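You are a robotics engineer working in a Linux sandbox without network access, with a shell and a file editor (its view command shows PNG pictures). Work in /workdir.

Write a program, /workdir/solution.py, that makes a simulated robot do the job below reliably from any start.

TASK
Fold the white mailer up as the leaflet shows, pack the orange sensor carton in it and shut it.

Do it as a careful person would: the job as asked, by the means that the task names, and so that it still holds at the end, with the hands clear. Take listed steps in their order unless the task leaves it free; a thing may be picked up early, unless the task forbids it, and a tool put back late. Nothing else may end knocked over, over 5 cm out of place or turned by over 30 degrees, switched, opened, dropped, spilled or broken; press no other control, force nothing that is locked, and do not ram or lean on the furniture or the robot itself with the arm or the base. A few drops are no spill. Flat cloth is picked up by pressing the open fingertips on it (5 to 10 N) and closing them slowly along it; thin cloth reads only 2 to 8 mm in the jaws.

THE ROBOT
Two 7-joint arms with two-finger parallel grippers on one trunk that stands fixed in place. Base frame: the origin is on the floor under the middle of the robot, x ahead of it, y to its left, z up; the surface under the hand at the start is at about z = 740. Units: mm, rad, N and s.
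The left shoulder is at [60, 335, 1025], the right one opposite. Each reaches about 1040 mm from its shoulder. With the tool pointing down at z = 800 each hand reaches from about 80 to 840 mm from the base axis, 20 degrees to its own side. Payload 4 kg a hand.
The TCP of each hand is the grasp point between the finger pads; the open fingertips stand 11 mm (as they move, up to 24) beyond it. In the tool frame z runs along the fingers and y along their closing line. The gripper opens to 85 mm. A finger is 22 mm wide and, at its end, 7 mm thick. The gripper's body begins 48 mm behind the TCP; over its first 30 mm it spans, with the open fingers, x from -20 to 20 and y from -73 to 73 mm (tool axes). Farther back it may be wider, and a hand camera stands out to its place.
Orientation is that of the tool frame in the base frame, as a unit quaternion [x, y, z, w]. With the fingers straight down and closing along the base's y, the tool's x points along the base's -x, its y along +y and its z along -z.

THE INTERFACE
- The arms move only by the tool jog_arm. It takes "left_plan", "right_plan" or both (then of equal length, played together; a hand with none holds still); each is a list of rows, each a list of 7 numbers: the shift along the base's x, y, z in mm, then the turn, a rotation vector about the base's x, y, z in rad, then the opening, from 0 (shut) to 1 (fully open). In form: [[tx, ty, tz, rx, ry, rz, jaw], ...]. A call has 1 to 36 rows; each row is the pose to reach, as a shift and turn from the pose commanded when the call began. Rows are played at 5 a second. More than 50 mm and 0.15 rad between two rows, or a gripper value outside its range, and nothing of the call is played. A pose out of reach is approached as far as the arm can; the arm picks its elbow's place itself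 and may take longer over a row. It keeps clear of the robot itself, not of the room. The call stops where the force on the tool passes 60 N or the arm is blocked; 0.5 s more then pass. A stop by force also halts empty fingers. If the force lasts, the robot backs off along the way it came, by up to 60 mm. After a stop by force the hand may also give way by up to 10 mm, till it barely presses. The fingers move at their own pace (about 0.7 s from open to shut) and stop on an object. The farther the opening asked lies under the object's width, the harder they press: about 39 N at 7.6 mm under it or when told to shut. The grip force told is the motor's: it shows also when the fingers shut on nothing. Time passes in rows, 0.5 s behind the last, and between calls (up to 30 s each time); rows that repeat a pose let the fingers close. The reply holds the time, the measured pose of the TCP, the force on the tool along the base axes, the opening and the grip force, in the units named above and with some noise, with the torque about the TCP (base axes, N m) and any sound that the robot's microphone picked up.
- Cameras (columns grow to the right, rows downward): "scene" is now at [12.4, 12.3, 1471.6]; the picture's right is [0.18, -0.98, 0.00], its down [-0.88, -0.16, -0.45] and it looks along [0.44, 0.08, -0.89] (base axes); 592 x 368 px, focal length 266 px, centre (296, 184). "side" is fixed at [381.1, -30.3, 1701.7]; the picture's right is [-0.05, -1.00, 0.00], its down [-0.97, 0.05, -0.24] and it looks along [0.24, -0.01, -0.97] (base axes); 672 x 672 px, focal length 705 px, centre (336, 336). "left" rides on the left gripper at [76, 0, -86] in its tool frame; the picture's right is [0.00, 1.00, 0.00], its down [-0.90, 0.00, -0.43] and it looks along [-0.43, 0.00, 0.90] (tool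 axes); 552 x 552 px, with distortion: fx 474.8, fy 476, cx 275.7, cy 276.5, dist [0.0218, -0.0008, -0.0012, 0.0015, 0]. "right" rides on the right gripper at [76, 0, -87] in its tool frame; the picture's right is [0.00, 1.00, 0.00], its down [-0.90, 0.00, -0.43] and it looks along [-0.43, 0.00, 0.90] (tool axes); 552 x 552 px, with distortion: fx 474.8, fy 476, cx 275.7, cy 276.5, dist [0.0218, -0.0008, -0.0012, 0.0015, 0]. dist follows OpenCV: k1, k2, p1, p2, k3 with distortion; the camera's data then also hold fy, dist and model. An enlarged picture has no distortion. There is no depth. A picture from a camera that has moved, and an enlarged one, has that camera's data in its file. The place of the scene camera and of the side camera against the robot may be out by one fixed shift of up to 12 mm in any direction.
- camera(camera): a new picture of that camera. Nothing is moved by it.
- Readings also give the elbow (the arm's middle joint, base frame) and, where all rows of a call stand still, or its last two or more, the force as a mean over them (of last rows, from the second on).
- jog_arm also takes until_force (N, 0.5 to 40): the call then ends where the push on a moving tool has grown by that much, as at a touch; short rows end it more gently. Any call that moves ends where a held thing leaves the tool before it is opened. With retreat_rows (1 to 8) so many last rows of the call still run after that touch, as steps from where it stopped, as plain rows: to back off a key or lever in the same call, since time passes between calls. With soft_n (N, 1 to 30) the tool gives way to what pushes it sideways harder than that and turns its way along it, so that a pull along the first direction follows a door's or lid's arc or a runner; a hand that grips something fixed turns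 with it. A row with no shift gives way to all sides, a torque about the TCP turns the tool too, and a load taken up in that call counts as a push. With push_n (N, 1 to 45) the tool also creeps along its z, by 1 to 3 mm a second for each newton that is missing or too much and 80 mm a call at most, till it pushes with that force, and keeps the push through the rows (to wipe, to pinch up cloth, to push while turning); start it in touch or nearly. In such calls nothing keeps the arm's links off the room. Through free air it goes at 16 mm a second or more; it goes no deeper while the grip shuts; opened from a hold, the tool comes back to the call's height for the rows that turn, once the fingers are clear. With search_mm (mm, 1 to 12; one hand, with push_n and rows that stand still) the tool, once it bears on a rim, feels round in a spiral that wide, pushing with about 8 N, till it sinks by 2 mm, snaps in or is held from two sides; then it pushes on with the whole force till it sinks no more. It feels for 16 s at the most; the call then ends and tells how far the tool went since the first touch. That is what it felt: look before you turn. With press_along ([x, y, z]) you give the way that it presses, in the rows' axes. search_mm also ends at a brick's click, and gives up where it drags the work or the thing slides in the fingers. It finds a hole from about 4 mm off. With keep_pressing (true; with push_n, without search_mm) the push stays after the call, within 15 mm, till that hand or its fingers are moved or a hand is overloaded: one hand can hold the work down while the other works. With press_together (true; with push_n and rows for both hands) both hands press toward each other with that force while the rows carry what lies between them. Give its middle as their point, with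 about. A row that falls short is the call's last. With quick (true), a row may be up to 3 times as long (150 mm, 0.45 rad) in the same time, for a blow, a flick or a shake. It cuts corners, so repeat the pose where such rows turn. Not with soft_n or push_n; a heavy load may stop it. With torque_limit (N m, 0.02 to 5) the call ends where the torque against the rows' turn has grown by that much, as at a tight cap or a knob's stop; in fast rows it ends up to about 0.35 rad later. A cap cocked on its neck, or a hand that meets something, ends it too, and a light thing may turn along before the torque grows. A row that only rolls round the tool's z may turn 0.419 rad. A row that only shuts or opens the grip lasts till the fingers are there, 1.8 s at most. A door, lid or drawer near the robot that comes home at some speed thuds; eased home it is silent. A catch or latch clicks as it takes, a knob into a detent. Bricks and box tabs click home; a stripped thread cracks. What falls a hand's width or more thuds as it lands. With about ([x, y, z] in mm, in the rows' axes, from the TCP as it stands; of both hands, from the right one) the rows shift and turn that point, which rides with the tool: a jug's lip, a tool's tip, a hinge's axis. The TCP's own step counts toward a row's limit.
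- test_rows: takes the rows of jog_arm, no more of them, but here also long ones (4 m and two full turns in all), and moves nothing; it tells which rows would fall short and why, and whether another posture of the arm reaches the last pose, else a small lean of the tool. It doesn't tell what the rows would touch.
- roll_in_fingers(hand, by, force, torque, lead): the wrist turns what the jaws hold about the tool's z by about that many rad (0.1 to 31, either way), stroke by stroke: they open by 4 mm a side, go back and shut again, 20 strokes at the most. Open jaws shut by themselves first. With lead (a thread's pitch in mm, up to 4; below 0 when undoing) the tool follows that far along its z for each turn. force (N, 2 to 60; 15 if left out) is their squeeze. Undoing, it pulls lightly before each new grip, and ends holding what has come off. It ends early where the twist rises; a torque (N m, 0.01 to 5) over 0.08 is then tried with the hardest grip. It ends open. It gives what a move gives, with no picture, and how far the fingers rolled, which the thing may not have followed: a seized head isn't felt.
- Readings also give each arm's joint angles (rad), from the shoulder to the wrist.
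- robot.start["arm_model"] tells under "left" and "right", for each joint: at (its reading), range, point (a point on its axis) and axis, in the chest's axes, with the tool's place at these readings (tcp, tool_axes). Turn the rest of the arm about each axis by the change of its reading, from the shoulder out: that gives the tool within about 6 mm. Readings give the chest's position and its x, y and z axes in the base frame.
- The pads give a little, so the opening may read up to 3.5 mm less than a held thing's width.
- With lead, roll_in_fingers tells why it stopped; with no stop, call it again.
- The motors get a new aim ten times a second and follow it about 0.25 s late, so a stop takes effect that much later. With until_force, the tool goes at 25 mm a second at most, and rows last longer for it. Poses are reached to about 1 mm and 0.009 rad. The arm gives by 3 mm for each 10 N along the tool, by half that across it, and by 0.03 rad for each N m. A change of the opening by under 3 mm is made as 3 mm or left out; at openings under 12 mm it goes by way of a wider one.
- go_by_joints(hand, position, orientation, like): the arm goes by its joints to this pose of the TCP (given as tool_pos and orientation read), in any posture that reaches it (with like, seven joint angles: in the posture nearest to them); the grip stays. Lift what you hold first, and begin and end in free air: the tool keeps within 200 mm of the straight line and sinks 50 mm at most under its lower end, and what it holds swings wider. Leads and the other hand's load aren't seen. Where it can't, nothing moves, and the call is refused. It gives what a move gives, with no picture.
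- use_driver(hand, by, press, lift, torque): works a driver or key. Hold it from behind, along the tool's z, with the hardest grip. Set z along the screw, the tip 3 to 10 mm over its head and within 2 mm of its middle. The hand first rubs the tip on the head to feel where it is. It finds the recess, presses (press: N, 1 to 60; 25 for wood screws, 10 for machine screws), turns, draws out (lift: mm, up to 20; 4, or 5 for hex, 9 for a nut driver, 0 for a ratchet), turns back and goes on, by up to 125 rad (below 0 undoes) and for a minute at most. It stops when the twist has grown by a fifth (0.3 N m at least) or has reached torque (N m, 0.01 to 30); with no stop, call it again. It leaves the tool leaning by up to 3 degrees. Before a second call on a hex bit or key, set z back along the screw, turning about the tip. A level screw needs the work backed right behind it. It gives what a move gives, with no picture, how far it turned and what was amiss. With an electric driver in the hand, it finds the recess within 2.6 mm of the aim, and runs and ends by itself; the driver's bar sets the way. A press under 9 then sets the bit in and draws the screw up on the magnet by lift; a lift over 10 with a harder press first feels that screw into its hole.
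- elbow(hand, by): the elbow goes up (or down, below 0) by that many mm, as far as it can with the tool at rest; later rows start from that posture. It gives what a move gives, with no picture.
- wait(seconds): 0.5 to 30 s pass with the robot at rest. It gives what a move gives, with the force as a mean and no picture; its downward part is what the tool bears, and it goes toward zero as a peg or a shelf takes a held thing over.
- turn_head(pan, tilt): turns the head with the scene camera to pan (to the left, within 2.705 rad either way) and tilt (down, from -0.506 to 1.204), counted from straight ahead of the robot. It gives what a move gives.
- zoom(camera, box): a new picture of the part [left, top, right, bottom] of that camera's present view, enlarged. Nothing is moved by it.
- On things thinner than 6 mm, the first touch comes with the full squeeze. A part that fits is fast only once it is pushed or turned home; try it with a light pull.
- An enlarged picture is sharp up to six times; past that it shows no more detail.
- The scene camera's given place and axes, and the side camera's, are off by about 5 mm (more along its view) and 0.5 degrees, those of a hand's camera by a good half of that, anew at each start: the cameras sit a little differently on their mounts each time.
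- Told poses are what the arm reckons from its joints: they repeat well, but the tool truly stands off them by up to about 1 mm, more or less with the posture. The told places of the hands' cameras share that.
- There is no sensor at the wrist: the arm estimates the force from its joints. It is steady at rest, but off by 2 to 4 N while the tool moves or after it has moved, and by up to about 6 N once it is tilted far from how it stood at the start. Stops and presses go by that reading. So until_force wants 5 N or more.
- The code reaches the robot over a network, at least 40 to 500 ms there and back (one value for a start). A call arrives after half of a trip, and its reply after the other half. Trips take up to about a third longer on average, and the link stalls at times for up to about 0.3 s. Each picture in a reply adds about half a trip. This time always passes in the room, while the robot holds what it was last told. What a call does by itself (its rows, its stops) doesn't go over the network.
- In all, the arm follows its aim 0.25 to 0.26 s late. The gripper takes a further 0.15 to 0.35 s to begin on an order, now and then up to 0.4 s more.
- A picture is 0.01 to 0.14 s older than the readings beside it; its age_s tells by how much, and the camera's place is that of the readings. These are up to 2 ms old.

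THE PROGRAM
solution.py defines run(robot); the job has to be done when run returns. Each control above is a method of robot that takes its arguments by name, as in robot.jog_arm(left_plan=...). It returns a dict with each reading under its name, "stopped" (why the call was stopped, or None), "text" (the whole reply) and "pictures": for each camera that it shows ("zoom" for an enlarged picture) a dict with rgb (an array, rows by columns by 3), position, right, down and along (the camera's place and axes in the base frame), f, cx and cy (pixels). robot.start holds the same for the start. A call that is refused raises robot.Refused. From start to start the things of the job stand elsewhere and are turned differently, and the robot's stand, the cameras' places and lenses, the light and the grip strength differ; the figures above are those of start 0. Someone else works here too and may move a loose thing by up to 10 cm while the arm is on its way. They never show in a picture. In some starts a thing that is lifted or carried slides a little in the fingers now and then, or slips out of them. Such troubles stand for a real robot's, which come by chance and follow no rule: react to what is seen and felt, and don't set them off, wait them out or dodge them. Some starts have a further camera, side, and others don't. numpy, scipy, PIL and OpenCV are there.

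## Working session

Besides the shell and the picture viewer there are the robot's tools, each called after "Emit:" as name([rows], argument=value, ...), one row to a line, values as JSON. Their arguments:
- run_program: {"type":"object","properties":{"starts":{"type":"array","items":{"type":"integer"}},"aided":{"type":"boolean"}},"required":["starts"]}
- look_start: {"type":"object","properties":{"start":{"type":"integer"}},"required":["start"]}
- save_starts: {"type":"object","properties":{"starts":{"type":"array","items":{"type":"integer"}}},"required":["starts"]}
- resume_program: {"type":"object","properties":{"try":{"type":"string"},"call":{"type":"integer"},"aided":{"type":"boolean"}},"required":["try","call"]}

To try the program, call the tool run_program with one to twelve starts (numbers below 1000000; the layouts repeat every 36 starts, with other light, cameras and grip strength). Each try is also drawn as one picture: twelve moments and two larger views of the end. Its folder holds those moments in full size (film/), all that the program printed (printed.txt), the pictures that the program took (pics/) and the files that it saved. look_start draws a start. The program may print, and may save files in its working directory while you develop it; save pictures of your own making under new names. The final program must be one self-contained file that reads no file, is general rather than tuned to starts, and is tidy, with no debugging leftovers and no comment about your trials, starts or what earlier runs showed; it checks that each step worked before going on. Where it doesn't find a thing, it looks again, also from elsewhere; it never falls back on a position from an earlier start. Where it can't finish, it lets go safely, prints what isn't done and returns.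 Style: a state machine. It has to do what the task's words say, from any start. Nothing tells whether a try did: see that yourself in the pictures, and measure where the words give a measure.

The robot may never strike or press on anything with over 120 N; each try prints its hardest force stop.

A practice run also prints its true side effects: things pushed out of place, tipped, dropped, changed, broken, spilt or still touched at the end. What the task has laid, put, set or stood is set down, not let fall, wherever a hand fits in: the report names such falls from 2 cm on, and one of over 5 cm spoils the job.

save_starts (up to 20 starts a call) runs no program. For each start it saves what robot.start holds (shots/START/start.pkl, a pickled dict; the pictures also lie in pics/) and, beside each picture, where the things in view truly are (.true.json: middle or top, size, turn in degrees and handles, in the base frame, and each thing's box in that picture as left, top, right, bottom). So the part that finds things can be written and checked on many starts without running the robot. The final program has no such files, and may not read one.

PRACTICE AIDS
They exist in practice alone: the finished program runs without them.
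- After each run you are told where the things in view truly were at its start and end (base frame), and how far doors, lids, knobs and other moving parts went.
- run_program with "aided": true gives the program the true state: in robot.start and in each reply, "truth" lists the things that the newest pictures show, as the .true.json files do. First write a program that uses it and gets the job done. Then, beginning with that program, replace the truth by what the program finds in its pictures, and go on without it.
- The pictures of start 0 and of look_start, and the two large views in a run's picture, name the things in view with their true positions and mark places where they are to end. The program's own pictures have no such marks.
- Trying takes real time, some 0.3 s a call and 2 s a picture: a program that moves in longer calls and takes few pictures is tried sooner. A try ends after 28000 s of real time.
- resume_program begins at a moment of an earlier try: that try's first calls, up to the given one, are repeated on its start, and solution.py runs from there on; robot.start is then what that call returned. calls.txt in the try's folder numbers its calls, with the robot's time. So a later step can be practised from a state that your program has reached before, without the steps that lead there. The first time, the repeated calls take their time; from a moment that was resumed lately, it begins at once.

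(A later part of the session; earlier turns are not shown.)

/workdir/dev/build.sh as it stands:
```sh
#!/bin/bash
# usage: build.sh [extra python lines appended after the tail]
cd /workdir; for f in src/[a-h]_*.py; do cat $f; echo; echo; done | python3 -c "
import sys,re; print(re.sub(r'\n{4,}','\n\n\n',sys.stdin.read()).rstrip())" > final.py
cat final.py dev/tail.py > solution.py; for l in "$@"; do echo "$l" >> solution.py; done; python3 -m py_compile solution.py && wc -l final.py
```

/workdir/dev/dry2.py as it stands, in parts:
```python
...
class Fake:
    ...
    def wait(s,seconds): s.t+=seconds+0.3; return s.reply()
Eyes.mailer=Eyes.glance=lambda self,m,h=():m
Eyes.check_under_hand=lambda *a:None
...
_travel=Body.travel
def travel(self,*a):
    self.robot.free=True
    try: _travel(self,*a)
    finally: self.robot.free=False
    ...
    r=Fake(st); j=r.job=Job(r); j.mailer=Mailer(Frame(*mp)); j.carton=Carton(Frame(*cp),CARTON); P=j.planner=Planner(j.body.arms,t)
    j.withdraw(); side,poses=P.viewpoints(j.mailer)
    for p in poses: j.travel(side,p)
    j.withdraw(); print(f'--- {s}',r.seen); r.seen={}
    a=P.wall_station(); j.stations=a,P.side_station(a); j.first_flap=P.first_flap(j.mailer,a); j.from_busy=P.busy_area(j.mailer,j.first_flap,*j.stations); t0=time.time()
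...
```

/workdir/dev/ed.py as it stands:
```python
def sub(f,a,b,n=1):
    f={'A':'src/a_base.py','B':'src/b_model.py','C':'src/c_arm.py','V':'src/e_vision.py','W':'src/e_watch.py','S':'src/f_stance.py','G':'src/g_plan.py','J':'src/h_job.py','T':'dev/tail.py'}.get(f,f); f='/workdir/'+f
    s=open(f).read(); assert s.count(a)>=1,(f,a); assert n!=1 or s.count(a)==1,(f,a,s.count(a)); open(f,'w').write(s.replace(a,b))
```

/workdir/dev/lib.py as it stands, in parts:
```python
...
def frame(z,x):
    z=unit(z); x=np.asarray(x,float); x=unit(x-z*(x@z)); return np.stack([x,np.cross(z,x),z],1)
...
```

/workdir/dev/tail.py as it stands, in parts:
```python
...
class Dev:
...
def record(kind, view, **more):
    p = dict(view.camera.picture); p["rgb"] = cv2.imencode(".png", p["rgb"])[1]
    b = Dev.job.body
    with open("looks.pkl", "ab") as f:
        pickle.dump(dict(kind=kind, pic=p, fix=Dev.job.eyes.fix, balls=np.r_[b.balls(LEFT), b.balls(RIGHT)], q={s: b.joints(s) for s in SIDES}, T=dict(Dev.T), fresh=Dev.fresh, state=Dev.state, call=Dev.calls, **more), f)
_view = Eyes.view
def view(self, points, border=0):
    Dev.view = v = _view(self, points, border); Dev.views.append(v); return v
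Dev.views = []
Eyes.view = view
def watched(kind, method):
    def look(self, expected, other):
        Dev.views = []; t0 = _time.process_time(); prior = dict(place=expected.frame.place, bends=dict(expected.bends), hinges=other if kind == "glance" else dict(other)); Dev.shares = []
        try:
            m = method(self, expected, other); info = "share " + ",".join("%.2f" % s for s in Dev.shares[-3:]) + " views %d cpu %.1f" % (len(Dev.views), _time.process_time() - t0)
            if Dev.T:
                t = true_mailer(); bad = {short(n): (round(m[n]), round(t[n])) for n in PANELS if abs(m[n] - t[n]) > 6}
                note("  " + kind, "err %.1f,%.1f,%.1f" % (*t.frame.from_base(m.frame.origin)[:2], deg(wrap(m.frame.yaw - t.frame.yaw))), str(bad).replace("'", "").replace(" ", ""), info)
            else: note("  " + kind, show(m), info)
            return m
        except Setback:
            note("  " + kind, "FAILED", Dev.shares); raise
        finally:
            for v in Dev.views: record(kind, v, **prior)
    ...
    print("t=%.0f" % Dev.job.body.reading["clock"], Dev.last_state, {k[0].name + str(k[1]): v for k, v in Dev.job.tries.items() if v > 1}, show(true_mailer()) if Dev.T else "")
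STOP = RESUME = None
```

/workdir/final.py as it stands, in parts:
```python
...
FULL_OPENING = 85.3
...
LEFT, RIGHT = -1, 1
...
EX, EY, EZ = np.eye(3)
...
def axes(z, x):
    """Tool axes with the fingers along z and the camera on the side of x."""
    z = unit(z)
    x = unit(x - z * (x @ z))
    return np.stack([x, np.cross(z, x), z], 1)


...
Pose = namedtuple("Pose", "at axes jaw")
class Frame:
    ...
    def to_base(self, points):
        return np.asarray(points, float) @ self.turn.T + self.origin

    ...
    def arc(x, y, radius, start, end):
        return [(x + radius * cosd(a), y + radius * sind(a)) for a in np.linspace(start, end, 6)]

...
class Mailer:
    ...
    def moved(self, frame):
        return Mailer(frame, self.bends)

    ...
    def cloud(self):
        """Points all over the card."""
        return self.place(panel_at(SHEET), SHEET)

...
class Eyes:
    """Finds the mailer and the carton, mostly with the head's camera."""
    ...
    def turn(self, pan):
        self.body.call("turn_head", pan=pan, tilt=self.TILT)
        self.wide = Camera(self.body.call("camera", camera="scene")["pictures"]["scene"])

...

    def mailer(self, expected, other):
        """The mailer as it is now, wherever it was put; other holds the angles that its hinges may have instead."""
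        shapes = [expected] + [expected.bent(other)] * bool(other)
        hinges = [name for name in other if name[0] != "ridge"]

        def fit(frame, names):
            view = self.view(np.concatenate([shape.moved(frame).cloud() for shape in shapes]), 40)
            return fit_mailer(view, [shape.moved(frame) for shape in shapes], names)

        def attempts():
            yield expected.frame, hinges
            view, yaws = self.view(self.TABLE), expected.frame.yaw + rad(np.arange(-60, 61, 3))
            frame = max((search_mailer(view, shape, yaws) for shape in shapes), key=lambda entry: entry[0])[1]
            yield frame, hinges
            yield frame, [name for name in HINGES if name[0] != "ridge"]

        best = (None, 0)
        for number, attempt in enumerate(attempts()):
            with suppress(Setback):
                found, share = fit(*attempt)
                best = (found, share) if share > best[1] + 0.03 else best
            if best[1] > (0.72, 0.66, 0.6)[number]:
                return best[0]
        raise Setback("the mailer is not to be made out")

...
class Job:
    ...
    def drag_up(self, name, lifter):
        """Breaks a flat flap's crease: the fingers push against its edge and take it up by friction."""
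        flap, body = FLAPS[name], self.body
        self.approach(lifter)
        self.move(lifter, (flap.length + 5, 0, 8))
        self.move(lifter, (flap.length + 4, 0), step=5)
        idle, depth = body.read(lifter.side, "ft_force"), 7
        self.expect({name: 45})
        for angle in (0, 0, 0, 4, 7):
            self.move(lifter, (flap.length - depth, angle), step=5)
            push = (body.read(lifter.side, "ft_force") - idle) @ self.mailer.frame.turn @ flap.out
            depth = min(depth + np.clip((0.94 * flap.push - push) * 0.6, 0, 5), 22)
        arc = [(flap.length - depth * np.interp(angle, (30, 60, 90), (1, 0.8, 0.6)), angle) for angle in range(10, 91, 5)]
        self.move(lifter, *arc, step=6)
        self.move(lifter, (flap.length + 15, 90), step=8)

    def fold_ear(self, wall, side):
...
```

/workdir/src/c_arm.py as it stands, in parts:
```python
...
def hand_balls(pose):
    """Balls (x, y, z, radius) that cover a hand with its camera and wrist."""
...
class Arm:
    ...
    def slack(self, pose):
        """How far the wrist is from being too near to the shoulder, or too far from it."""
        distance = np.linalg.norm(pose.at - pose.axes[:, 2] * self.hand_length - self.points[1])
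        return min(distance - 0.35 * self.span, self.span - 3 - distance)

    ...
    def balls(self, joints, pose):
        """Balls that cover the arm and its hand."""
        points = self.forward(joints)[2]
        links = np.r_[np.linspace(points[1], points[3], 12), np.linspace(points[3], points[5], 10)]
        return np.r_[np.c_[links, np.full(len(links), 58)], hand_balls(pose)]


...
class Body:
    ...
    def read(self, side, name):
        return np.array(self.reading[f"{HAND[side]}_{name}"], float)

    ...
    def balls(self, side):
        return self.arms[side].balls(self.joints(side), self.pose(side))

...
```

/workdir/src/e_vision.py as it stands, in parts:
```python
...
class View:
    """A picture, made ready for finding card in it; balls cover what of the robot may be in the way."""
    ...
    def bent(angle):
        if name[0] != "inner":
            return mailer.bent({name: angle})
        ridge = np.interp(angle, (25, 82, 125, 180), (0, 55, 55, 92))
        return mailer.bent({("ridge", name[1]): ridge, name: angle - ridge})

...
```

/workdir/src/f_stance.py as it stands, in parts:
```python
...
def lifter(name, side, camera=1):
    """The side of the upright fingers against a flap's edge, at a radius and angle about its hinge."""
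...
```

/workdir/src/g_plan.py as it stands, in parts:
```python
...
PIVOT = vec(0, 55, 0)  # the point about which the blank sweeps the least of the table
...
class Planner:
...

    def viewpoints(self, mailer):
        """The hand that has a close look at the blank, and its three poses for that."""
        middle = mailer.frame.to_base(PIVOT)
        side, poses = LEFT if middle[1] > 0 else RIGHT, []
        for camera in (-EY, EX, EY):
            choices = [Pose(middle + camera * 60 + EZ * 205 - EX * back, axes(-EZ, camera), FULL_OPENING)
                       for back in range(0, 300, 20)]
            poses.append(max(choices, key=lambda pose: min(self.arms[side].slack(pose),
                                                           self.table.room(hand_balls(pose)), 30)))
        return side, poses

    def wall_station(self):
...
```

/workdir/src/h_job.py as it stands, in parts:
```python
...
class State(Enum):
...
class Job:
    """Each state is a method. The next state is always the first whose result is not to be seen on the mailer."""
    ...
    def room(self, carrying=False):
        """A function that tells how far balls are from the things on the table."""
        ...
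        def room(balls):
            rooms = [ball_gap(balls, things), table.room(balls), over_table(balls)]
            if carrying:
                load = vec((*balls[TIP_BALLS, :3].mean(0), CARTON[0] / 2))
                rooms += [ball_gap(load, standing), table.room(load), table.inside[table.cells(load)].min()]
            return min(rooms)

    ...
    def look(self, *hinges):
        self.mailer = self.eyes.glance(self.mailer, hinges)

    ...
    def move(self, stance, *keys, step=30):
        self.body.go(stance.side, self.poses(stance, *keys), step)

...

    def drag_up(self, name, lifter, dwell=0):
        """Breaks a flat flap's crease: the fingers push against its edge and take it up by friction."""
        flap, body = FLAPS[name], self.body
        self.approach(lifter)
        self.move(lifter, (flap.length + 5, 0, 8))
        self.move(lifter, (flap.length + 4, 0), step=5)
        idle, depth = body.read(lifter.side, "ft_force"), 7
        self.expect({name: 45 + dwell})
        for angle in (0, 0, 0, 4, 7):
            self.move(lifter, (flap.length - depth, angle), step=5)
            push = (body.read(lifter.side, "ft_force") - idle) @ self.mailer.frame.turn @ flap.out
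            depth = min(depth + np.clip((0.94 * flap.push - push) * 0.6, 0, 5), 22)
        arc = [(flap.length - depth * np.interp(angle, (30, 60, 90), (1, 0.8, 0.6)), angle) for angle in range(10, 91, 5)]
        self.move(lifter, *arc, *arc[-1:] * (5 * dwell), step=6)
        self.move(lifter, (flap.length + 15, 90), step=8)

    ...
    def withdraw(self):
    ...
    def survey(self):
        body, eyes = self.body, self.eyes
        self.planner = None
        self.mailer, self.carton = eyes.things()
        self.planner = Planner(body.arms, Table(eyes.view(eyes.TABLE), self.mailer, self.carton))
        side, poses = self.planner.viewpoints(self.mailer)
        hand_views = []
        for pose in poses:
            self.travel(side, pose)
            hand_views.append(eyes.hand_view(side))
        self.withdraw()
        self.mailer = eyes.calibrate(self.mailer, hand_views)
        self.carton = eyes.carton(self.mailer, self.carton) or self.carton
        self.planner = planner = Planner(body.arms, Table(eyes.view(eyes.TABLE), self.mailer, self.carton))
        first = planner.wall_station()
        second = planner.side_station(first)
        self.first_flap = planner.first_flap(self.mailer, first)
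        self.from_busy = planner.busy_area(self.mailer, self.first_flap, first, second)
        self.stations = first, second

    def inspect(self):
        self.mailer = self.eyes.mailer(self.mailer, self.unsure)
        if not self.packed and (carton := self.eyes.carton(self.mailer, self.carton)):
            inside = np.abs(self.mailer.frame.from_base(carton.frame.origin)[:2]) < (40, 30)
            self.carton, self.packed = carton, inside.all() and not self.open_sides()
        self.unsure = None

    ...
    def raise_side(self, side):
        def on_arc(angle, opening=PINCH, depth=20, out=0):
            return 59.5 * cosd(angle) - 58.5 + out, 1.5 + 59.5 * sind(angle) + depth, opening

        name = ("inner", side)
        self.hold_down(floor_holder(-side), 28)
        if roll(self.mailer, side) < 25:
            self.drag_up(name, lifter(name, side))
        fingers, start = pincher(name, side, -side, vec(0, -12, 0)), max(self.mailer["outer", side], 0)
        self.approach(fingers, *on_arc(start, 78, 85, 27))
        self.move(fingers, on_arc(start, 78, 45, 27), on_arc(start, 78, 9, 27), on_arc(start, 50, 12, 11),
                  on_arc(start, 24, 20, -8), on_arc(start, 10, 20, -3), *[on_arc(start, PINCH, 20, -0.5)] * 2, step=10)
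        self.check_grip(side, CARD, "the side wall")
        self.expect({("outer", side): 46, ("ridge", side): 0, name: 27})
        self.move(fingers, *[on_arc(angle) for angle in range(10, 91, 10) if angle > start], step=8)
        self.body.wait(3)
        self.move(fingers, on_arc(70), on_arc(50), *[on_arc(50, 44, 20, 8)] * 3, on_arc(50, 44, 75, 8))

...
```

```bash
cd /workdir && cat > /tmp/e2.py <<'EOF'
exec(open('dev/ed.py').read())
sub('J','def drag_up(self, name, lifter, dwell=0):','def drag_up(self, name, lifter, dwell):')
sub('J','''        self.move(lifter, *arc, *arc[-1:] * (5 * dwell), step=6)
''','''        self.move(lifter, *arc, step=6)
        body.wait(dwell)
''')
sub('J','self.drag_up(name, lifter(name, side))','self.drag_up(name, lifter(name, side), dwell=0.5)')
sub('G','''    def viewpoints(self, mailer):
        """The hand that has a close look at the blank, and its three poses for that."""
        middle = mailer.frame.to_base(PIVOT)
        side, poses = LEFT if middle[1] > 0 else RIGHT, []
        for camera in (-EY, EX, EY):
            choices = [Pose(middle + camera * 60 + EZ * 205 - EX * back, axes(-EZ, camera), FULL_OPENING)
                       for back in range(0, 300, 20)]
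            poses.append(max(choices, key=lambda pose: min(self.arms[side].slack(pose),
                                                           self.table.room(hand_balls(pose)), 30)))
        return side, poses
''','''    def viewpoint(self, side, point, camera, height):
        """A pose from which a hand's camera looks down on this point of the table."""
        choices = [Pose(point + (camera * 0.3 + EZ) * height - EX * back, axes(-EZ, camera), FULL_OPENING)
                   for back in range(0, 300, 20)]
        return max(choices, key=lambda pose: min(self.arms[side].slack(pose), self.table.room(hand_balls(pose)), 30))
''')
sub('J','''        side, poses = self.planner.viewpoints(self.mailer)
        hand_views = []
        for pose in poses:
            self.travel(side, pose)
''','''        middle = self.mailer.frame.to_base(PIVOT)
        side, hand_views = LEFT if middle[1] > 0 else RIGHT, []
        for camera in (-EY, EX, EY):
            self.travel(side, self.planner.viewpoint(side, middle, camera, 205))
''')
sub('dev/dry2.py','''    j.withdraw(); side,poses=P.viewpoints(j.mailer)
    for p in poses: j.travel(side,p)
''','''    j.withdraw(); mid=j.mailer.frame.to_base(PIVOT); side=LEFT if mid[1]>0 else RIGHT
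    for c in (-EY,EX,EY): j.travel(side,P.viewpoint(side,mid,c,205))
''')
sub('dev/dry2.py','lambda self,m,h=():m','lambda self,m,*a:m')
sub('dev/dry2.py','def travel(self,*a):','def travel(self,*a,**k):')
sub('dev/dry2.py','_travel(self,*a)','_travel(self,*a,**k)')
sub('J','''        self.mailer = self.eyes.mailer(self.mailer, self.unsure)
''','''        """The head's camera looks first; where it leaves doubt, a hand's camera looks from above."""
        doubts = self.tries[State.INSPECT, ()] - 1
        side = (None, LEFT, RIGHT)[doubts % 3]
        if side:
            self.hands_out = True
            self.travel(side, self.planner.viewpoint(side, self.mailer.frame.to_base(PIVOT / 2), -side * EY, 310))
        self.mailer = self.eyes.mailer(self.mailer, self.unsure, side, 0.7 - 0.04 * doubts)
''')
sub('W','''    def mailer(self, expected, other):
        """The mailer as it is now, wherever it was put; other holds the angles that its hinges may have instead."""
        shapes = [expected] + [expected.bent(other)] * bool(other)
        hinges = [name for name in other if name[0] != "ridge"]

        def fit(frame, names):
            view = self.view(np.concatenate([shape.moved(frame).cloud() for shape in shapes]), 40)
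''','''    def mailer(self, expected, other, side, least_share):
        """The mailer as the head or this hand sees it now; other holds the angles that its hinges may have instead."""
        shapes = [expected] + [expected.bent(other)] * bool(other)
        hinges = [name for name in other if name[0] != "ridge"]
        hand_view = side and self.hand_view(side)

        def fit(frame, names):
            view = hand_view or self.view(np.concatenate([shape.moved(frame).cloud() for shape in shapes]), 40)
''')
sub('W','view, yaws = self.view(self.TABLE), expected','view, yaws = hand_view or self.view(self.TABLE), expected')
sub('W','''        best = (None, 0)
        for number, attempt in enumerate(attempts()):
            with suppress(Setback):
                found, share = fit(*attempt)
                best = (found, share) if share > best[1] + 0.03 else best
            if best[1] > (0.72, 0.66, 0.6)[number]:
                return best[0]
''','''        for attempt in attempts():
            with suppress(Setback):
                found, share = fit(*attempt)
                if share > least_share:
                    return found
''')
# dev tail
sub('T','''fix=Dev.job.eyes.fix, balls=np.r_[b.balls(LEFT), b.balls(RIGHT)],''','''fix=Dev.job.eyes.fix * ("dist" not in p), balls=view.balls, hand="dist" in p,''')
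sub('T','''_view = Eyes.view
def view(self, points, border=0):
    Dev.view = v = _view(self, points, border); Dev.views.append(v); return v
Dev.views = []
Eyes.view = view
''','''_vinit = View.__init__
def vinit(self, camera, balls):
    _vinit(self, camera, balls); self.balls = balls; Dev.views.append(self)
Dev.views = []
View.__init__ = vinit
''')
sub('T','def look(self, expected, other):','def look(self, expected, other, *more):')
sub('T','m = method(self, expected, other); info = "share "','m = method(self, expected, other, *more); info = ("hand " if more and more[0] else "") + "share "')
sub('T','''STOP = RESUME = None''','''STOP = RESUME = None
def also_by_hand():
    _inspect = Job.inspect; turn = [LEFT]
    def inspect(self):
        if self.tries[State.INSPECT, ()] == 1:
            side = turn[0] = -turn[0]
            self.travel(side, self.planner.viewpoint(side, self.mailer.frame.to_base(PIVOT / 2), -side * EY, 310))
            with suppress(Setback): self.eyes.mailer(self.mailer, self.unsure, side, 0.3)
            self.withdraw()
        _inspect(self)
    Job.inspect = inspect''')
EOF
python3 /tmp/e2.py; dev/build.sh; (OMP_NUM_THREADS=1 timeout 550 python3 dev/dry2.py coarse 0 4 7 8 10 11 > o1.txt 2>&1 &  OMP_NUM_THREADS=1 timeout 550 python3 dev/dry2.py coarse 17 18 20 23 24 29 > o2.txt 2>&1; wait); cat o1.txt o2.txt
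```

```text
1894 final.py
--- 0 {}
390 FOLD_EARS(-1,) l-J7:0.0
stations [array([430.  , -40.  ,  -1.57]), array([430.  , -40.  ,  -1.57])]
end 803 cpu 13
--- 4 {}
stations [array([400.  , -20.  ,  -1.57]), array([415.  , -20.  ,  -1.57])]
end 786 cpu 13
--- 7 {}
stations [array([430.  , -60.  ,  -2.09]), array([460.  , -40.  ,  -1.57])]
end 806 cpu 13
--- 8 {}
stations [array([415.  , 100.  ,  -1.83]), array([430.  ,  80.  ,  -1.57])]
end 805 cpu 15
--- 10 {}
stations [array([430.  , -40.  ,  -1.57]), array([430.  , -40.  ,  -1.57])]
end 787 cpu 13
--- 11 {}
stations [array([430.  , -40.  ,  -1.57]), array([430.  , -40.  ,  -1.57])]
end 784 cpu 13
--- 17 {}
410 FOLD_EARS(-1,) l-J7:0.0
stations [array([370.  , -20.  ,  -1.57]), array([430.  , -20.  ,  -1.57])]
end 820 cpu 15
--- 18 {}
stations [array([430.  , -40.  ,  -1.57]), array([430.  , -40.  ,  -1.57])]
end 778 cpu 13
--- 20 {}
396 FOLD_EARS(-1,) l-J4:0.1
stations [array([385.  , -40.  ,  -1.57]), array([415.  , -40.  ,  -1.57])]
end 812 cpu 14
--- 23 {}
388 FOLD_EARS(-1,) l-J7:0.1
stations [array([415.  , -20.  ,  -1.57]), array([415.  , -20.  ,  -1.57])]
end 800 cpu 13
--- 24 {}
349 FOLD_EARS(1,) r-J7:0.1
662 LOCK_SIDE(-1,) balls:-26.7
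stations [array([415.  ,  20.  ,  -1.57]), array([415.  ,  20.  ,  -1.57])]
end 812 cpu 15
--- 29 {}
339 FOLD_EARS(1,) r-J7:0.1
652 LOCK_SIDE(-1,) balls:-26.8
stations [array([415.  ,  20.  ,  -1.57]), array([415.  ,  20.  ,  -1.57])]
end 799 cpu 13
```

```bash
cd /workdir && dev/build.sh "also_by_hand()" && grep -h "m0.0" data/log_055_*.txt | grep -o "m0.0[0-9]/J[0-9]" | sort | uniq -c; df -h /workdir | tail -1
```

```text
1894 final.py
      4 m0.00/J7
     10 m0.01/J7
      8 m0.02/J7
      3 m0.03/J7
      2 m0.04/J7
      4 m0.05/J7
      3 m0.06/J7
      4 m0.07/J7
      4 m0.08/J7
      7 m0.09/J7
/dev/vda        252G  4.4G   77G   6% /
```

Emit:
run_program(starts=[115,116,118,119,125,126,128,131,132,134,135,136], aided=true)

```text
start 115: the program ran to its end; ended at 1073 s after 468 calls; force stops 0; side effects: none; picture: runs/056_start115/film.png
truly, at the start (base frame, mm): white mailer middle [606.0, -241.0, 741.0], turned -57.0 degrees; orange sensor carton middle [625.0, 54.0, 754.0], turned 46.0 degrees; white mailer inside top [609.0, -239.0, 743.0], turned -57.0 degrees; white mailer right front ear middle [599.0, -374.0, 741.0], turned to -0.0 degrees (shut 90.0, open 0.0); white mailer front wall middle [540.0, -284.0, 741.0], turned to 0.0 degrees (shut 90.0, open 0.0); white mailer right outer wall middle [669.0, -339.0, 741.0], turned to -0.0 degrees (shut 90.0, open 0.0); white mailer right wall top middle [686.0, -364.0, 741.0], turned to -0.0 degrees (shut 90.0, open 0.0); white mailer right inner wall middle [702.0, -390.0, 741.0], turned to -0.0 degrees (shut 90.0, open 0.0); white mailer left front ear middle [482.0, -194.0, 741.0], turned to -0.0 degrees (shut 90.0, open 0.0); white mailer right back ear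 middle [729.0, -289.0, 741.0], turned to 0.0 degrees (shut 90.0, open 0.0); white mailer back wall middle [672.0, -198.0, 741.0], turned to -0.0 degrees (shut 90.0, open 0.0); white mailer left outer wall middle [542.0, -144.0, 741.0], turned to -0.0 degrees (shut 90.0, open 0.0); white mailer left wall top middle [526.0, -118.0, 741.0], turned to -0.0 degrees (shut 90.0, open 0.0); white mailer left back ear middle [612.0, -109.0, 741.0], turned to 0.0 degrees (shut 90.0, open 0.0); white mailer right lid wing middle [790.0, -237.0, 741.0], turned to 0.0 degrees (shut 90.0, open 0.0); white mailer left inner wall middle [509.0, -93.0, 741.0], turned to -0.0 degrees (shut 90.0, open 0.0)
truly, at the end (base frame, mm): white mailer middle [460.0, -44.0, 741.0], turned -89.0 degrees; orange sensor carton middle [459.0, -37.0, 757.0], turned -89.0 degrees; white mailer inside top [464.0, -44.0, 743.0], turned -89.0 degrees; white mailer right wall top middle [462.0, -129.0, 796.0], turned to 92.4 degrees (shut 90.0, open 0.0); white mailer right outer wall middle [462.0, -133.0, 769.0], turned to 89.5 degrees (shut 90.0, open 0.0); white mailer right front ear middle [433.0, -130.0, 768.0], turned to 89.4 degrees (shut 90.0, open 0.0); white mailer right inner wall middle [462.0, -125.0, 770.0], turned to 86.8 degrees (shut 90.0, open 0.0); white mailer right lid wing middle [463.0, -117.0, 775.0], turned to 103.0 degrees (shut 90.0, open 0.0); white mailer right back ear middle [491.0, -128.0, 767.0], turned to 89.4 degrees (shut 90.0, open 0.0); white mailer left wall top middle [458.0, 41.0, 796.0], turned to 92.1 degrees (shut 90.0, open 0.0); white mailer lid middle [460.0, -44.0, 794.0], turned to 91.4 degrees (shut 90.0, open 0.0); white mailer front wall middle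 [408.0, -45.0, 769.0], turned to 89.2 degrees (shut 90.0, open 0.0); white mailer left outer wall middle [458.0, 44.0, 769.0], turned to 89.5 degrees (shut 90.0, open 0.0); white mailer tuck flap middle [411.0, -45.0, 768.0], turned to 88.2 degrees (shut 90.0, open 0.0)
truly, parts that move: white mailer right front ear turns from 90 (shut) to 0 (open) degrees: -0 at the start, -36 to 172 on the way, 89.4 at the end; white mailer front wall turns from 90 (shut) to 0 (open) degrees: 0 at the start, 0 to 150.5 on the way, 89.2 at the end; white mailer right outer wall turns from 90 (shut) to 0 (open) degrees: -0 at the start, -0 to 90.6 on the way, 89.5 at the end; white mailer right wall top turns from 90 (shut) to 0 (open) degrees: -0 at the start, -2.6 to 97.9 on the way, 92.4 at the end; white mailer right inner wall turns from 90 (shut) to 0 (open) degrees: -0 at the start, -0 to 108 on the way, 86.8 at the end; white mailer left front ear turns from 90 (shut) to 0 (open) degrees: -0 at the start, -36 to 172 on the way, 89.4 at the end; white mailer right back ear turns from 90 (shut) to 0 (open) degrees: 0 at the start, -41.1 to 172 on the way, 89.4 at the end; white mailer back wall turns from 90 (shut) to 0 (open) degrees: -0 at the start, -0.1 to 151.6 on the way, 91.2 at the end
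The carton is packed and the mailer is shut.
t=1073 SHUT {} @460,-44,-89.0 fr=89 ba=91 li=91 tu=88 Lfe=89 Lbe=89 Lo=90 Lr=92 Li=87 Lw=103 Rfe=89 Rbe=89 Ro=90 Rr=92 Ri=87 Rw=103

start 116: the program ran to its end; ended at 1161 s after 468 calls; force stops 0; side effects: none; picture: runs/056_start116/film.png
truly, at the start (base frame, mm): white mailer middle [480.0, 12.0, 741.0], turned -62.0 degrees; orange sensor carton middle [485.0, 282.0, 754.0], turned -104.0 degrees; white mailer inside top [484.0, 14.0, 743.0], turned -62.0 degrees; white mailer left lid wing middle [573.0, 171.0, 741.0], turned to 0.0 degrees (shut 90.0, open 0.0); white mailer left back ear middle [498.0, 143.0, 741.0], turned to 0.0 degrees (shut 90.0, open 0.0); white mailer left inner wall middle [397.0, 168.0, 741.0], turned to -0.0 degrees (shut 90.0, open 0.0); white mailer right front ear middle [463.0, -119.0, 741.0], turned to -0.0 degrees (shut 90.0, open 0.0); white mailer left wall top middle [411.0, 141.0, 741.0], turned to -0.0 degrees (shut 90.0, open 0.0); white mailer front wall middle [411.0, -25.0, 741.0], turned to 0.0 degrees (shut 90.0, open 0.0); white mailer right outer wall middle [535.0, -90.0, 741.0], turned to -0.0 degrees (shut 90.0, open 0.0); white mailer right wall top middle [550.0, -118.0, 741.0], turned to -0.0 degrees (shut 90.0, open 0.0); white mailer left outer wall middle [425.0, 114.0, 741.0], turned to -0.0 degrees (shut 90.0, open 0.0); white mailer right inner wall middle [564.0, -144.0, 741.0], turned to -0.0 degrees (shut 90.0, open 0.0); mailer leaflet middle [784.0, 336.0, 873.0], turned -51.0 degrees; white mailer right back ear middle [599.0, -46.0, 741.0], turned to 0.0 degrees (shut 90.0, open 0.0); white mailer back wall middle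 [550.0, 49.0, 741.0], turned to -0.0 degrees (shut 90.0, open 0.0)
truly, at the end (base frame, mm): white mailer middle [446.0, 79.0, 741.0], turned -91.0 degrees; orange sensor carton middle [445.0, 92.0, 757.0], turned 89.0 degrees; white mailer inside top [450.0, 79.0, 743.0], turned -91.0 degrees; white mailer left wall top middle [448.0, 164.0, 796.0], turned to 92.6 degrees (shut 90.0, open 0.0); white mailer left outer wall middle [448.0, 168.0, 769.0], turned to 89.5 degrees (shut 90.0, open 0.0); white mailer left front ear middle [419.0, 165.0, 768.0], turned to 89.4 degrees (shut 90.0, open 0.0); white mailer left inner wall middle [448.0, 161.0, 770.0], turned to 86.7 degrees (shut 90.0, open 0.0); white mailer left lid wing middle [449.0, 152.0, 776.0], turned to 103.2 degrees (shut 90.0, open 0.0); white mailer left back ear middle [477.0, 164.0, 767.0], turned to 89.4 degrees (shut 90.0, open 0.0); white mailer lid middle [447.0, 79.0, 795.0], turned to 90.7 degrees (shut 90.0, open 0.0); white mailer tuck flap middle [397.0, 80.0, 769.0], turned to 88.8 degrees (shut 90.0, open 0.0); white mailer front wall middle [394.0, 80.0, 769.0], turned to 89.3 degrees (shut 90.0, open 0.0); mailer leaflet middle [784.0, 336.0, 873.0], turned -51.0 degrees; white mailer back wall middle [497.0, 78.0, 769.0], turned to 91.1 degrees (shut 90.0, open 0.0)
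truly, parts that move: white mailer left lid wing turns from 90 (shut) to 0 (open) degrees: 0 at the start, -0.2 to 172 on the way, 103.2 at the end; white mailer left back ear turns from 90 (shut) to 0 (open) degrees: 0 at the start, -36.2 to 172 on the way, 89.4 at the end; white mailer left inner wall turns from 90 (shut) to 0 (open) degrees: -0 at the start, -0 to 111.2 on the way, 86.7 at the end; white mailer right front ear turns from 90 (shut) to 0 (open) degrees: -0 at the start, -44.7 to 172 on the way, 89.4 at the end; white mailer left wall top turns from 90 (shut) to 0 (open) degrees: -0 at the start, -2.4 to 94.9 on the way, 92.6 at the end; white mailer front wall turns from 90 (shut) to 0 (open) degrees: 0 at the start, 0 to 152.7 on the way, 89.3 at the end; white mailer right outer wall turns from 90 (shut) to 0 (open) degrees: -0 at the start, -0.1 to 90.7 on the way, 89.5 at the end; white mailer right wall top turns from 90 (shut) to 0 (open) degrees: -0 at the start, -2.2 to 93.5 on the way, 91.7 at the end
The carton is packed and the mailer is shut.
t=1161 SHUT {} @446,79,-91.0 fr=89 ba=91 li=91 tu=89 Lfe=89 Lbe=89 Lo=90 Lr=93 Li=87 Lw=103 Rfe=89 Rbe=89 Ro=90 Rr=92 Ri=88 Rw=103

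start 118: the program ran to its end; ended at 1268 s after 523 calls; force stops 0; side effects: none; picture: runs/056_start118/film.png
truly, at the start (base frame, mm): white mailer middle [534.0, -160.0, 741.0], turned -24.0 degrees; orange sensor carton middle [461.0, 119.0, 754.0], turned -137.0 degrees; white mailer inside top [536.0, -156.0, 743.0], turned -24.0 degrees; white mailer right front ear middle [600.0, -274.0, 741.0], turned to -0.0 degrees (shut 90.0, open 0.0); white mailer front wall middle [502.0, -232.0, 741.0], turned to 0.0 degrees (shut 90.0, open 0.0); white mailer left lid wing middle [509.0, 23.0, 741.0], turned to 0.0 degrees (shut 90.0, open 0.0); white mailer tuck flap middle [627.0, 50.0, 741.0], turned to -0.0 degrees (shut 90.0, open 0.0); white mailer lid middle [598.0, -17.0, 741.0], turned to -0.0 degrees (shut 90.0, open 0.0); white mailer right outer wall middle [640.0, -207.0, 741.0], turned to -0.0 degrees (shut 90.0, open 0.0); white mailer left front ear middle [404.0, -187.0, 741.0], turned to -0.0 degrees (shut 90.0, open 0.0); white mailer right wall top middle [668.0, -220.0, 741.0], turned to -0.0 degrees (shut 90.0, open 0.0); white mailer left back ear middle [467.0, -45.0, 741.0], turned to 0.0 degrees (shut 90.0, open 0.0); white mailer right inner wall middle [696.0, -232.0, 741.0], turned to -0.0 degrees (shut 90.0, open 0.0); white mailer back wall middle [566.0, -88.0, 741.0], turned to -0.0 degrees (shut 90.0, open 0.0); mailer leaflet middle [830.0, 181.0, 873.0], turned -46.0 degrees; white mailer left outer wall middle [428.0, -113.0, 741.0], turned to -0.0 degrees (shut 90.0, open 0.0)
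truly, at the end (base frame, mm): white mailer middle [440.0, -41.0, 741.0], turned -89.0 degrees; orange sensor carton middle [688.0, 117.0, 754.0], turned 133.0 degrees; white mailer inside top [444.0, -41.0, 743.0], turned -89.0 degrees; white mailer right lid wing middle [511.0, -137.0, 845.0], turned to 0.2 degrees (shut 90.0, open 0.0); white mailer right wall top middle [441.0, -173.0, 773.0], turned to 99.1 degrees (shut 90.0, open 0.0); white mailer right inner wall middle [441.0, -151.0, 794.0], turned to 7.2 degrees (shut 90.0, open 0.0); white mailer right outer wall middle [441.0, -152.0, 756.0], turned to 32.2 degrees (shut 90.0, open 0.0); white mailer left inner wall middle [438.0, 98.0, 812.0], turned to 24.1 degrees (shut 90.0, open 0.0); white mailer right front ear middle [411.0, -124.0, 768.0], turned to 93.8 degrees (shut 90.0, open 0.0); white mailer right back ear middle [477.0, -124.0, 773.0], turned to 92.2 degrees (shut 90.0, open 0.0); white mailer tuck flap middle [493.0, -40.0, 906.0], turned to 64.7 degrees (shut 90.0, open 0.0); white mailer left wall top middle [438.0, 88.0, 784.0], turned to 1.1 degrees (shut 90.0, open 0.0); white mailer left lid wing middle [509.0, 57.0, 845.0], turned to 0.3 degrees (shut 90.0, open 0.0); white mailer lid middle [510.0, -40.0, 844.0], turned to 10.2 degrees (shut 90.0, open 0.0); white mailer left outer wall middle [439.0, 67.0, 762.0], turned to 47.0 degrees (shut 90.0, open 0.0); white mailer left front ear middle [410.0, 44.0, 768.0], turned to 90.1 degrees (shut 90.0, open 0.0)
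truly, parts that move: white mailer right front ear turns from 90 (shut) to 0 (open) degrees: -0 at the start, -47 to 172 on the way, 93.8 at the end; white mailer front wall turns from 90 (shut) to 0 (open) degrees: 0 at the start, 0 to 153.3 on the way, 89.7 at the end; white mailer left lid wing turns from 90 (shut) to 0 (open) degrees: 0 at the start, 0 to 0.6 on the way, 0.3 at the end; white mailer tuck flap turns from 90 (shut) to 0 (open) degrees: -0 at the start, -51.6 to 89.6 on the way, 64.7 at the end; white mailer lid turns from 90 (shut) to 0 (open) degrees: -0 at the start, -0 to 23.9 on the way, 10.2 at the end; white mailer right outer wall turns from 90 (shut) to 0 (open) degrees: -0 at the start, -0 to 91.4 on the way, 32.2 at the end; white mailer left front ear turns from 90 (shut) to 0 (open) degrees: -0 at the start, -47 to 172 on the way, 90.1 at the end; white mailer right wall top turns from 90 (shut) to 0 (open) degrees: -0 at the start, -2.3 to 164.3 on the way, 99.1 at the end
Setback while trying to roll a side wall over into its slot: the tab did not click home
Setback while trying to roll a side wall over into its slot: the tab did not click home
Setback while trying to raise a side wall: the fingers don't have the side wall
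Setback while trying to roll a side wall over into its slot: the tab did not click home
Setback while trying to raise a side wall: the fingers don't have the side wall
Setback while trying to roll a side wall over into its slot: the tab did not click home
Setback while trying to raise a side wall: the fingers don't have the side wall
Setback while trying to raise a side wall: the fingers don't have the side wall
Not done: raise a side wall; roll a side wall over into its slot; pack the carton; bend the wings and the tuck flap; shut the lid
t=1267 RAISE_SIDE 1 {'RAISE_SIDE(1,)': 6, 'LOCK_SIDE(1,)': 4} @440,-41,-89.0 fr=90 ba=75 li=10 tu=65 Lfe=90 Lbe=91 Lo=47 Li=24 Rfe=94 Rbe=92 Ro=32 Rr=99 Ri=7

start 119: the program ran to its end; ended at 980 s after 290 calls; force stops 0; side effects: mailer on the floor; picture: runs/056_start119/film.png
truly, at the start (base frame, mm): white mailer middle [560.0, -55.0, 741.0], turned -105.0 degrees; orange sensor carton middle [377.0, 59.0, 754.0], turned -65.0 degrees; white mailer inside top [564.0, -56.0, 743.0], turned -105.0 degrees; white mailer left front ear middle [514.0, 69.0, 741.0], turned to -0.0 degrees (shut 90.0, open 0.0); white mailer left inner wall middle [607.0, 116.0, 741.0], turned to -0.0 degrees (shut 90.0, open 0.0); white mailer left wall top middle [599.0, 87.0, 741.0], turned to -0.0 degrees (shut 90.0, open 0.0); white mailer left outer wall middle [591.0, 57.0, 741.0], turned to -0.0 degrees (shut 90.0, open 0.0); white mailer left back ear middle [663.0, 28.0, 741.0], turned to 0.0 degrees (shut 90.0, open 0.0); white mailer front wall middle [484.0, -35.0, 741.0], turned to 0.0 degrees (shut 90.0, open 0.0); white mailer right inner wall middle [514.0, -226.0, 741.0], turned to -0.0 degrees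 (shut 90.0, open 0.0); white mailer right wall top middle [522.0, -197.0, 741.0], turned to -0.0 degrees (shut 90.0, open 0.0); white mailer right outer wall middle [530.0, -167.0, 741.0], turned to -0.0 degrees (shut 90.0, open 0.0); white mailer right front ear middle [458.0, -138.0, 741.0], turned to -0.0 degrees (shut 90.0, open 0.0); white mailer right back ear middle [607.0, -179.0, 741.0], turned to 0.0 degrees (shut 90.0, open 0.0); white mailer back wall middle [637.0, -76.0, 741.0], turned to -0.0 degrees (shut 90.0, open 0.0); white mailer left lid wing middle [737.0, -3.0, 741.0], turned to 0.0 degrees (shut 90.0, open 0.0)
truly, at the end (base frame, mm): white mailer middle [150.0, 851.0, 1.0], turned -36.0 degrees; orange sensor carton middle [616.0, 258.0, 754.0], turned -65.0 degrees
truly, parts that move: white mailer left front ear turns from 90 (shut) to 0 (open) degrees: -0 at the start, -45.3 to 0.1 on the way, -21.8 at the end; white mailer left inner wall turns from 90 (shut) to 0 (open) degrees: -0 at the start, -0 to 0.9 on the way, 0.6 at the end; white mailer left wall top turns from 90 (shut) to 0 (open) degrees: -0 at the start, -0.8 to -0 on the way, -0.6 at the end; white mailer left outer wall turns from 90 (shut) to 0 (open) degrees: -0 at the start, -0.3 to 1 on the way, 0.7 at the end; white mailer left back ear turns from 90 (shut) to 0 (open) degrees: 0 at the start, -41.1 to 0.2 on the way, -13.4 at the end; white mailer front wall turns from 90 (shut) to 0 (open) degrees: 0 at the start, 0 to 152.8 on the way, 85.7 at the end; white mailer right inner wall turns from 90 (shut) to 0 (open) degrees: -0 at the start, -0 to -0 on the way, -0 at the end; white mailer right wall top turns from 90 (shut) to 0 (open) degrees: -0 at the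 start, -0 to 0.1 on the way, 0.1 at the end
Setback while trying to see how the mailer stands: the mailer is not to be made out
Setback while trying to see how the mailer stands: the mailer is not to be made out
Setback while trying to see how the mailer stands: the mailer is not to be made out
Setback while trying to slide the mailer into reach: no hand can steer the mailer
Setback while trying to see how the mailer stands: the mailer is not to be made out
Setback while trying to see how the mailer stands: the mailer is not to be made out
Setback while trying to see how the mailer stands: the mailer is not to be made out
Setback while trying to slide the mailer into reach: no hand can steer the mailer
Setback while trying to see how the mailer stands: the mailer is not to be made out
Setback while trying to see how the mailer stands: the mailer is not to be made out
Setback while trying to see how the mailer stands: the mailer is not to be made out
Setback while trying to slide the mailer into reach: no hand can steer the mailer
Setback while trying to see how the mailer stands: the mailer is not to be made out
Setback while trying to see how the mailer stands: the mailer is not to be made out
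Setback while trying to see how the mailer stands: the mailer is not to be made out
Setback while trying to slide the mailer into reach: no hand can steer the mailer
Setback while trying to see how the mailer stands: the mailer is not to be made out
Setback while trying to see how the mailer stands: the mailer is not to be made out
Setback while trying to see how the mailer stands: the mailer is not to be made out
Setback while trying to slide the mailer into reach: no hand can steer the mailer
Setback while trying to see how the mailer stands: the mailer is not to be made out
Setback while trying to see how the mailer stands: the mailer is not to be made out
Setback while trying to see how the mailer stands: the mailer is not to be made out
Not done: slide the mailer into reach; fold the ears in; raise a side wall; roll a side wall over into its slot; pack the carton; bend the wings and the tuck flap; shut the lid
t=979 STEER 1 {'STEER(1,)': 6} @150,851,-36.0 fr=86 ba=70 li=25 tu=62 Lfe=-22 Lbe=-13 Rfe=94 Rbe=91

start 125: the program ran to its end; ended at 1234 s after 469 calls; force stops 0; side effects: none; picture: runs/056_start125/film.png
truly, at the start (base frame, mm): white mailer middle [426.0, -110.0, 741.0], turned -66.0 degrees; orange sensor carton middle [473.0, 145.0, 754.0], turned 81.0 degrees; white mailer inside top [430.0, -108.0, 743.0], turned -66.0 degrees; blue plug middle [514.0, -440.0, 746.0], turned -90.0 degrees; white mailer right inner wall middle [499.0, -271.0, 741.0], turned to -0.0 degrees (shut 90.0, open 0.0); white mailer right wall top middle [486.0, -244.0, 741.0], turned to -0.0 degrees (shut 90.0, open 0.0); blue plug middle [538.0, -483.0, 746.0], turned -90.0 degrees; white mailer right outer wall middle [474.0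, -216.0, 741.0], turned to -0.0 degrees (shut 90.0, open 0.0); blue patch lead middle [412.0, -463.0, 742.0]; white mailer right front ear middle [399.0, -240.0, 741.0], turned to -0.0 degrees (shut 90.0, open 0.0); green plug middle [514.0, -526.0, 746.0], turned -90.0 degrees; white mailer right back ear middle [541.0, -176.0, 741.0], turned to 0.0 degrees (shut 90.0, open 0.0); white mailer left inner wall middle [353.0, 51.0, 741.0], turned to -0.0 degrees (shut 90.0, open 0.0); white mailer left back ear middle [453.0, 20.0, 741.0], turned to 0.0 degrees (shut 90.0, open 0.0); white mailer left wall top middle [366.0, 24.0, 741.0], turned to -0.0 degrees (shut 90.0, open 0.0); white mailer left lid wing middle [529.0, 43.0, 741.0], turned to 0.0 degrees (shut 90.0, open 0.0)
truly, at the end (base frame, mm): white mailer middle [445.0, -24.0, 741.0], turned -90.0 degrees; orange sensor carton middle [443.0, -16.0, 757.0], turned -90.0 degrees; white mailer inside top [449.0, -24.0, 743.0], turned -90.0 degrees; blue patch lead middle [412.0, -463.0, 742.0]; blue plug middle [514.0, -440.0, 746.0], turned -90.0 degrees; blue plug middle [538.0, -483.0, 746.0], turned -90.0 degrees; green patch lead middle [413.0, -549.0, 742.0]; green plug middle [514.0, -526.0, 746.0], turned -90.0 degrees; green plug middle [538.0, -569.0, 746.0], turned -90.0 degrees; yellow plug middle [514.0, -612.0, 746.0], turned -90.0 degrees; yellow patch lead middle [413.0, -635.0, 742.0]; white mailer right wall top middle [445.0, -109.0, 796.0], turned to 92.5 degrees (shut 90.0, open 0.0); white mailer right outer wall middle [445.0, -112.0, 769.0], turned to 89.5 degrees (shut 90.0, open 0.0); white mailer right front ear middle [415.0, -109.0, 768.0], turned to 89.4 degrees (shut 90.0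, open 0.0); white mailer right inner wall middle [445.0, -105.0, 770.0], turned to 86.7 degrees (shut 90.0, open 0.0); white mailer right back ear middle [473.0, -109.0, 767.0], turned to 89.4 degrees (shut 90.0, open 0.0)
truly, parts that move: white mailer right inner wall turns from 90 (shut) to 0 (open) degrees: -0 at the start, -0 to 110.7 on the way, 86.7 at the end; white mailer right wall top turns from 90 (shut) to 0 (open) degrees: -0 at the start, -2.4 to 94.1 on the way, 92.5 at the end; white mailer right outer wall turns from 90 (shut) to 0 (open) degrees: -0 at the start, -0.6 to 90.8 on the way, 89.5 at the end; white mailer right front ear turns from 90 (shut) to 0 (open) degrees: -0 at the start, -49 to 172 on the way, 89.4 at the end; white mailer right back ear turns from 90 (shut) to 0 (open) degrees: 0 at the start, -43 to 172 on the way, 89.4 at the end; white mailer left inner wall turns from 90 (shut) to 0 (open) degrees: -0 at the start, -0 to 110.5 on the way, 86.5 at the end; white mailer left back ear turns from 90 (shut) to 0 (open) degrees: 0 at the start, -43 to 172 on the way, 89.4 at the end; white mailer left wall top turns from 90 (shut) to 0 (open) degrees: -0 at the start, -2.3 to 94.4 on the way, 92.7 at the end
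The carton is packed and the mailer is shut.
t=1234 SHUT {} @445,-24,-90.0 fr=89 ba=91 li=91 tu=88 Lfe=89 Lbe=89 Lo=90 Lr=93 Li=86 Lw=103 Rfe=89 Rbe=89 Ro=90 Rr=92 Ri=87 Rw=103

start 126: the program ran to its end; ended at 1282 s after 553 calls; force stops 1, the hardest at 70 N; side effects: none; picture: runs/056_start126/film.png
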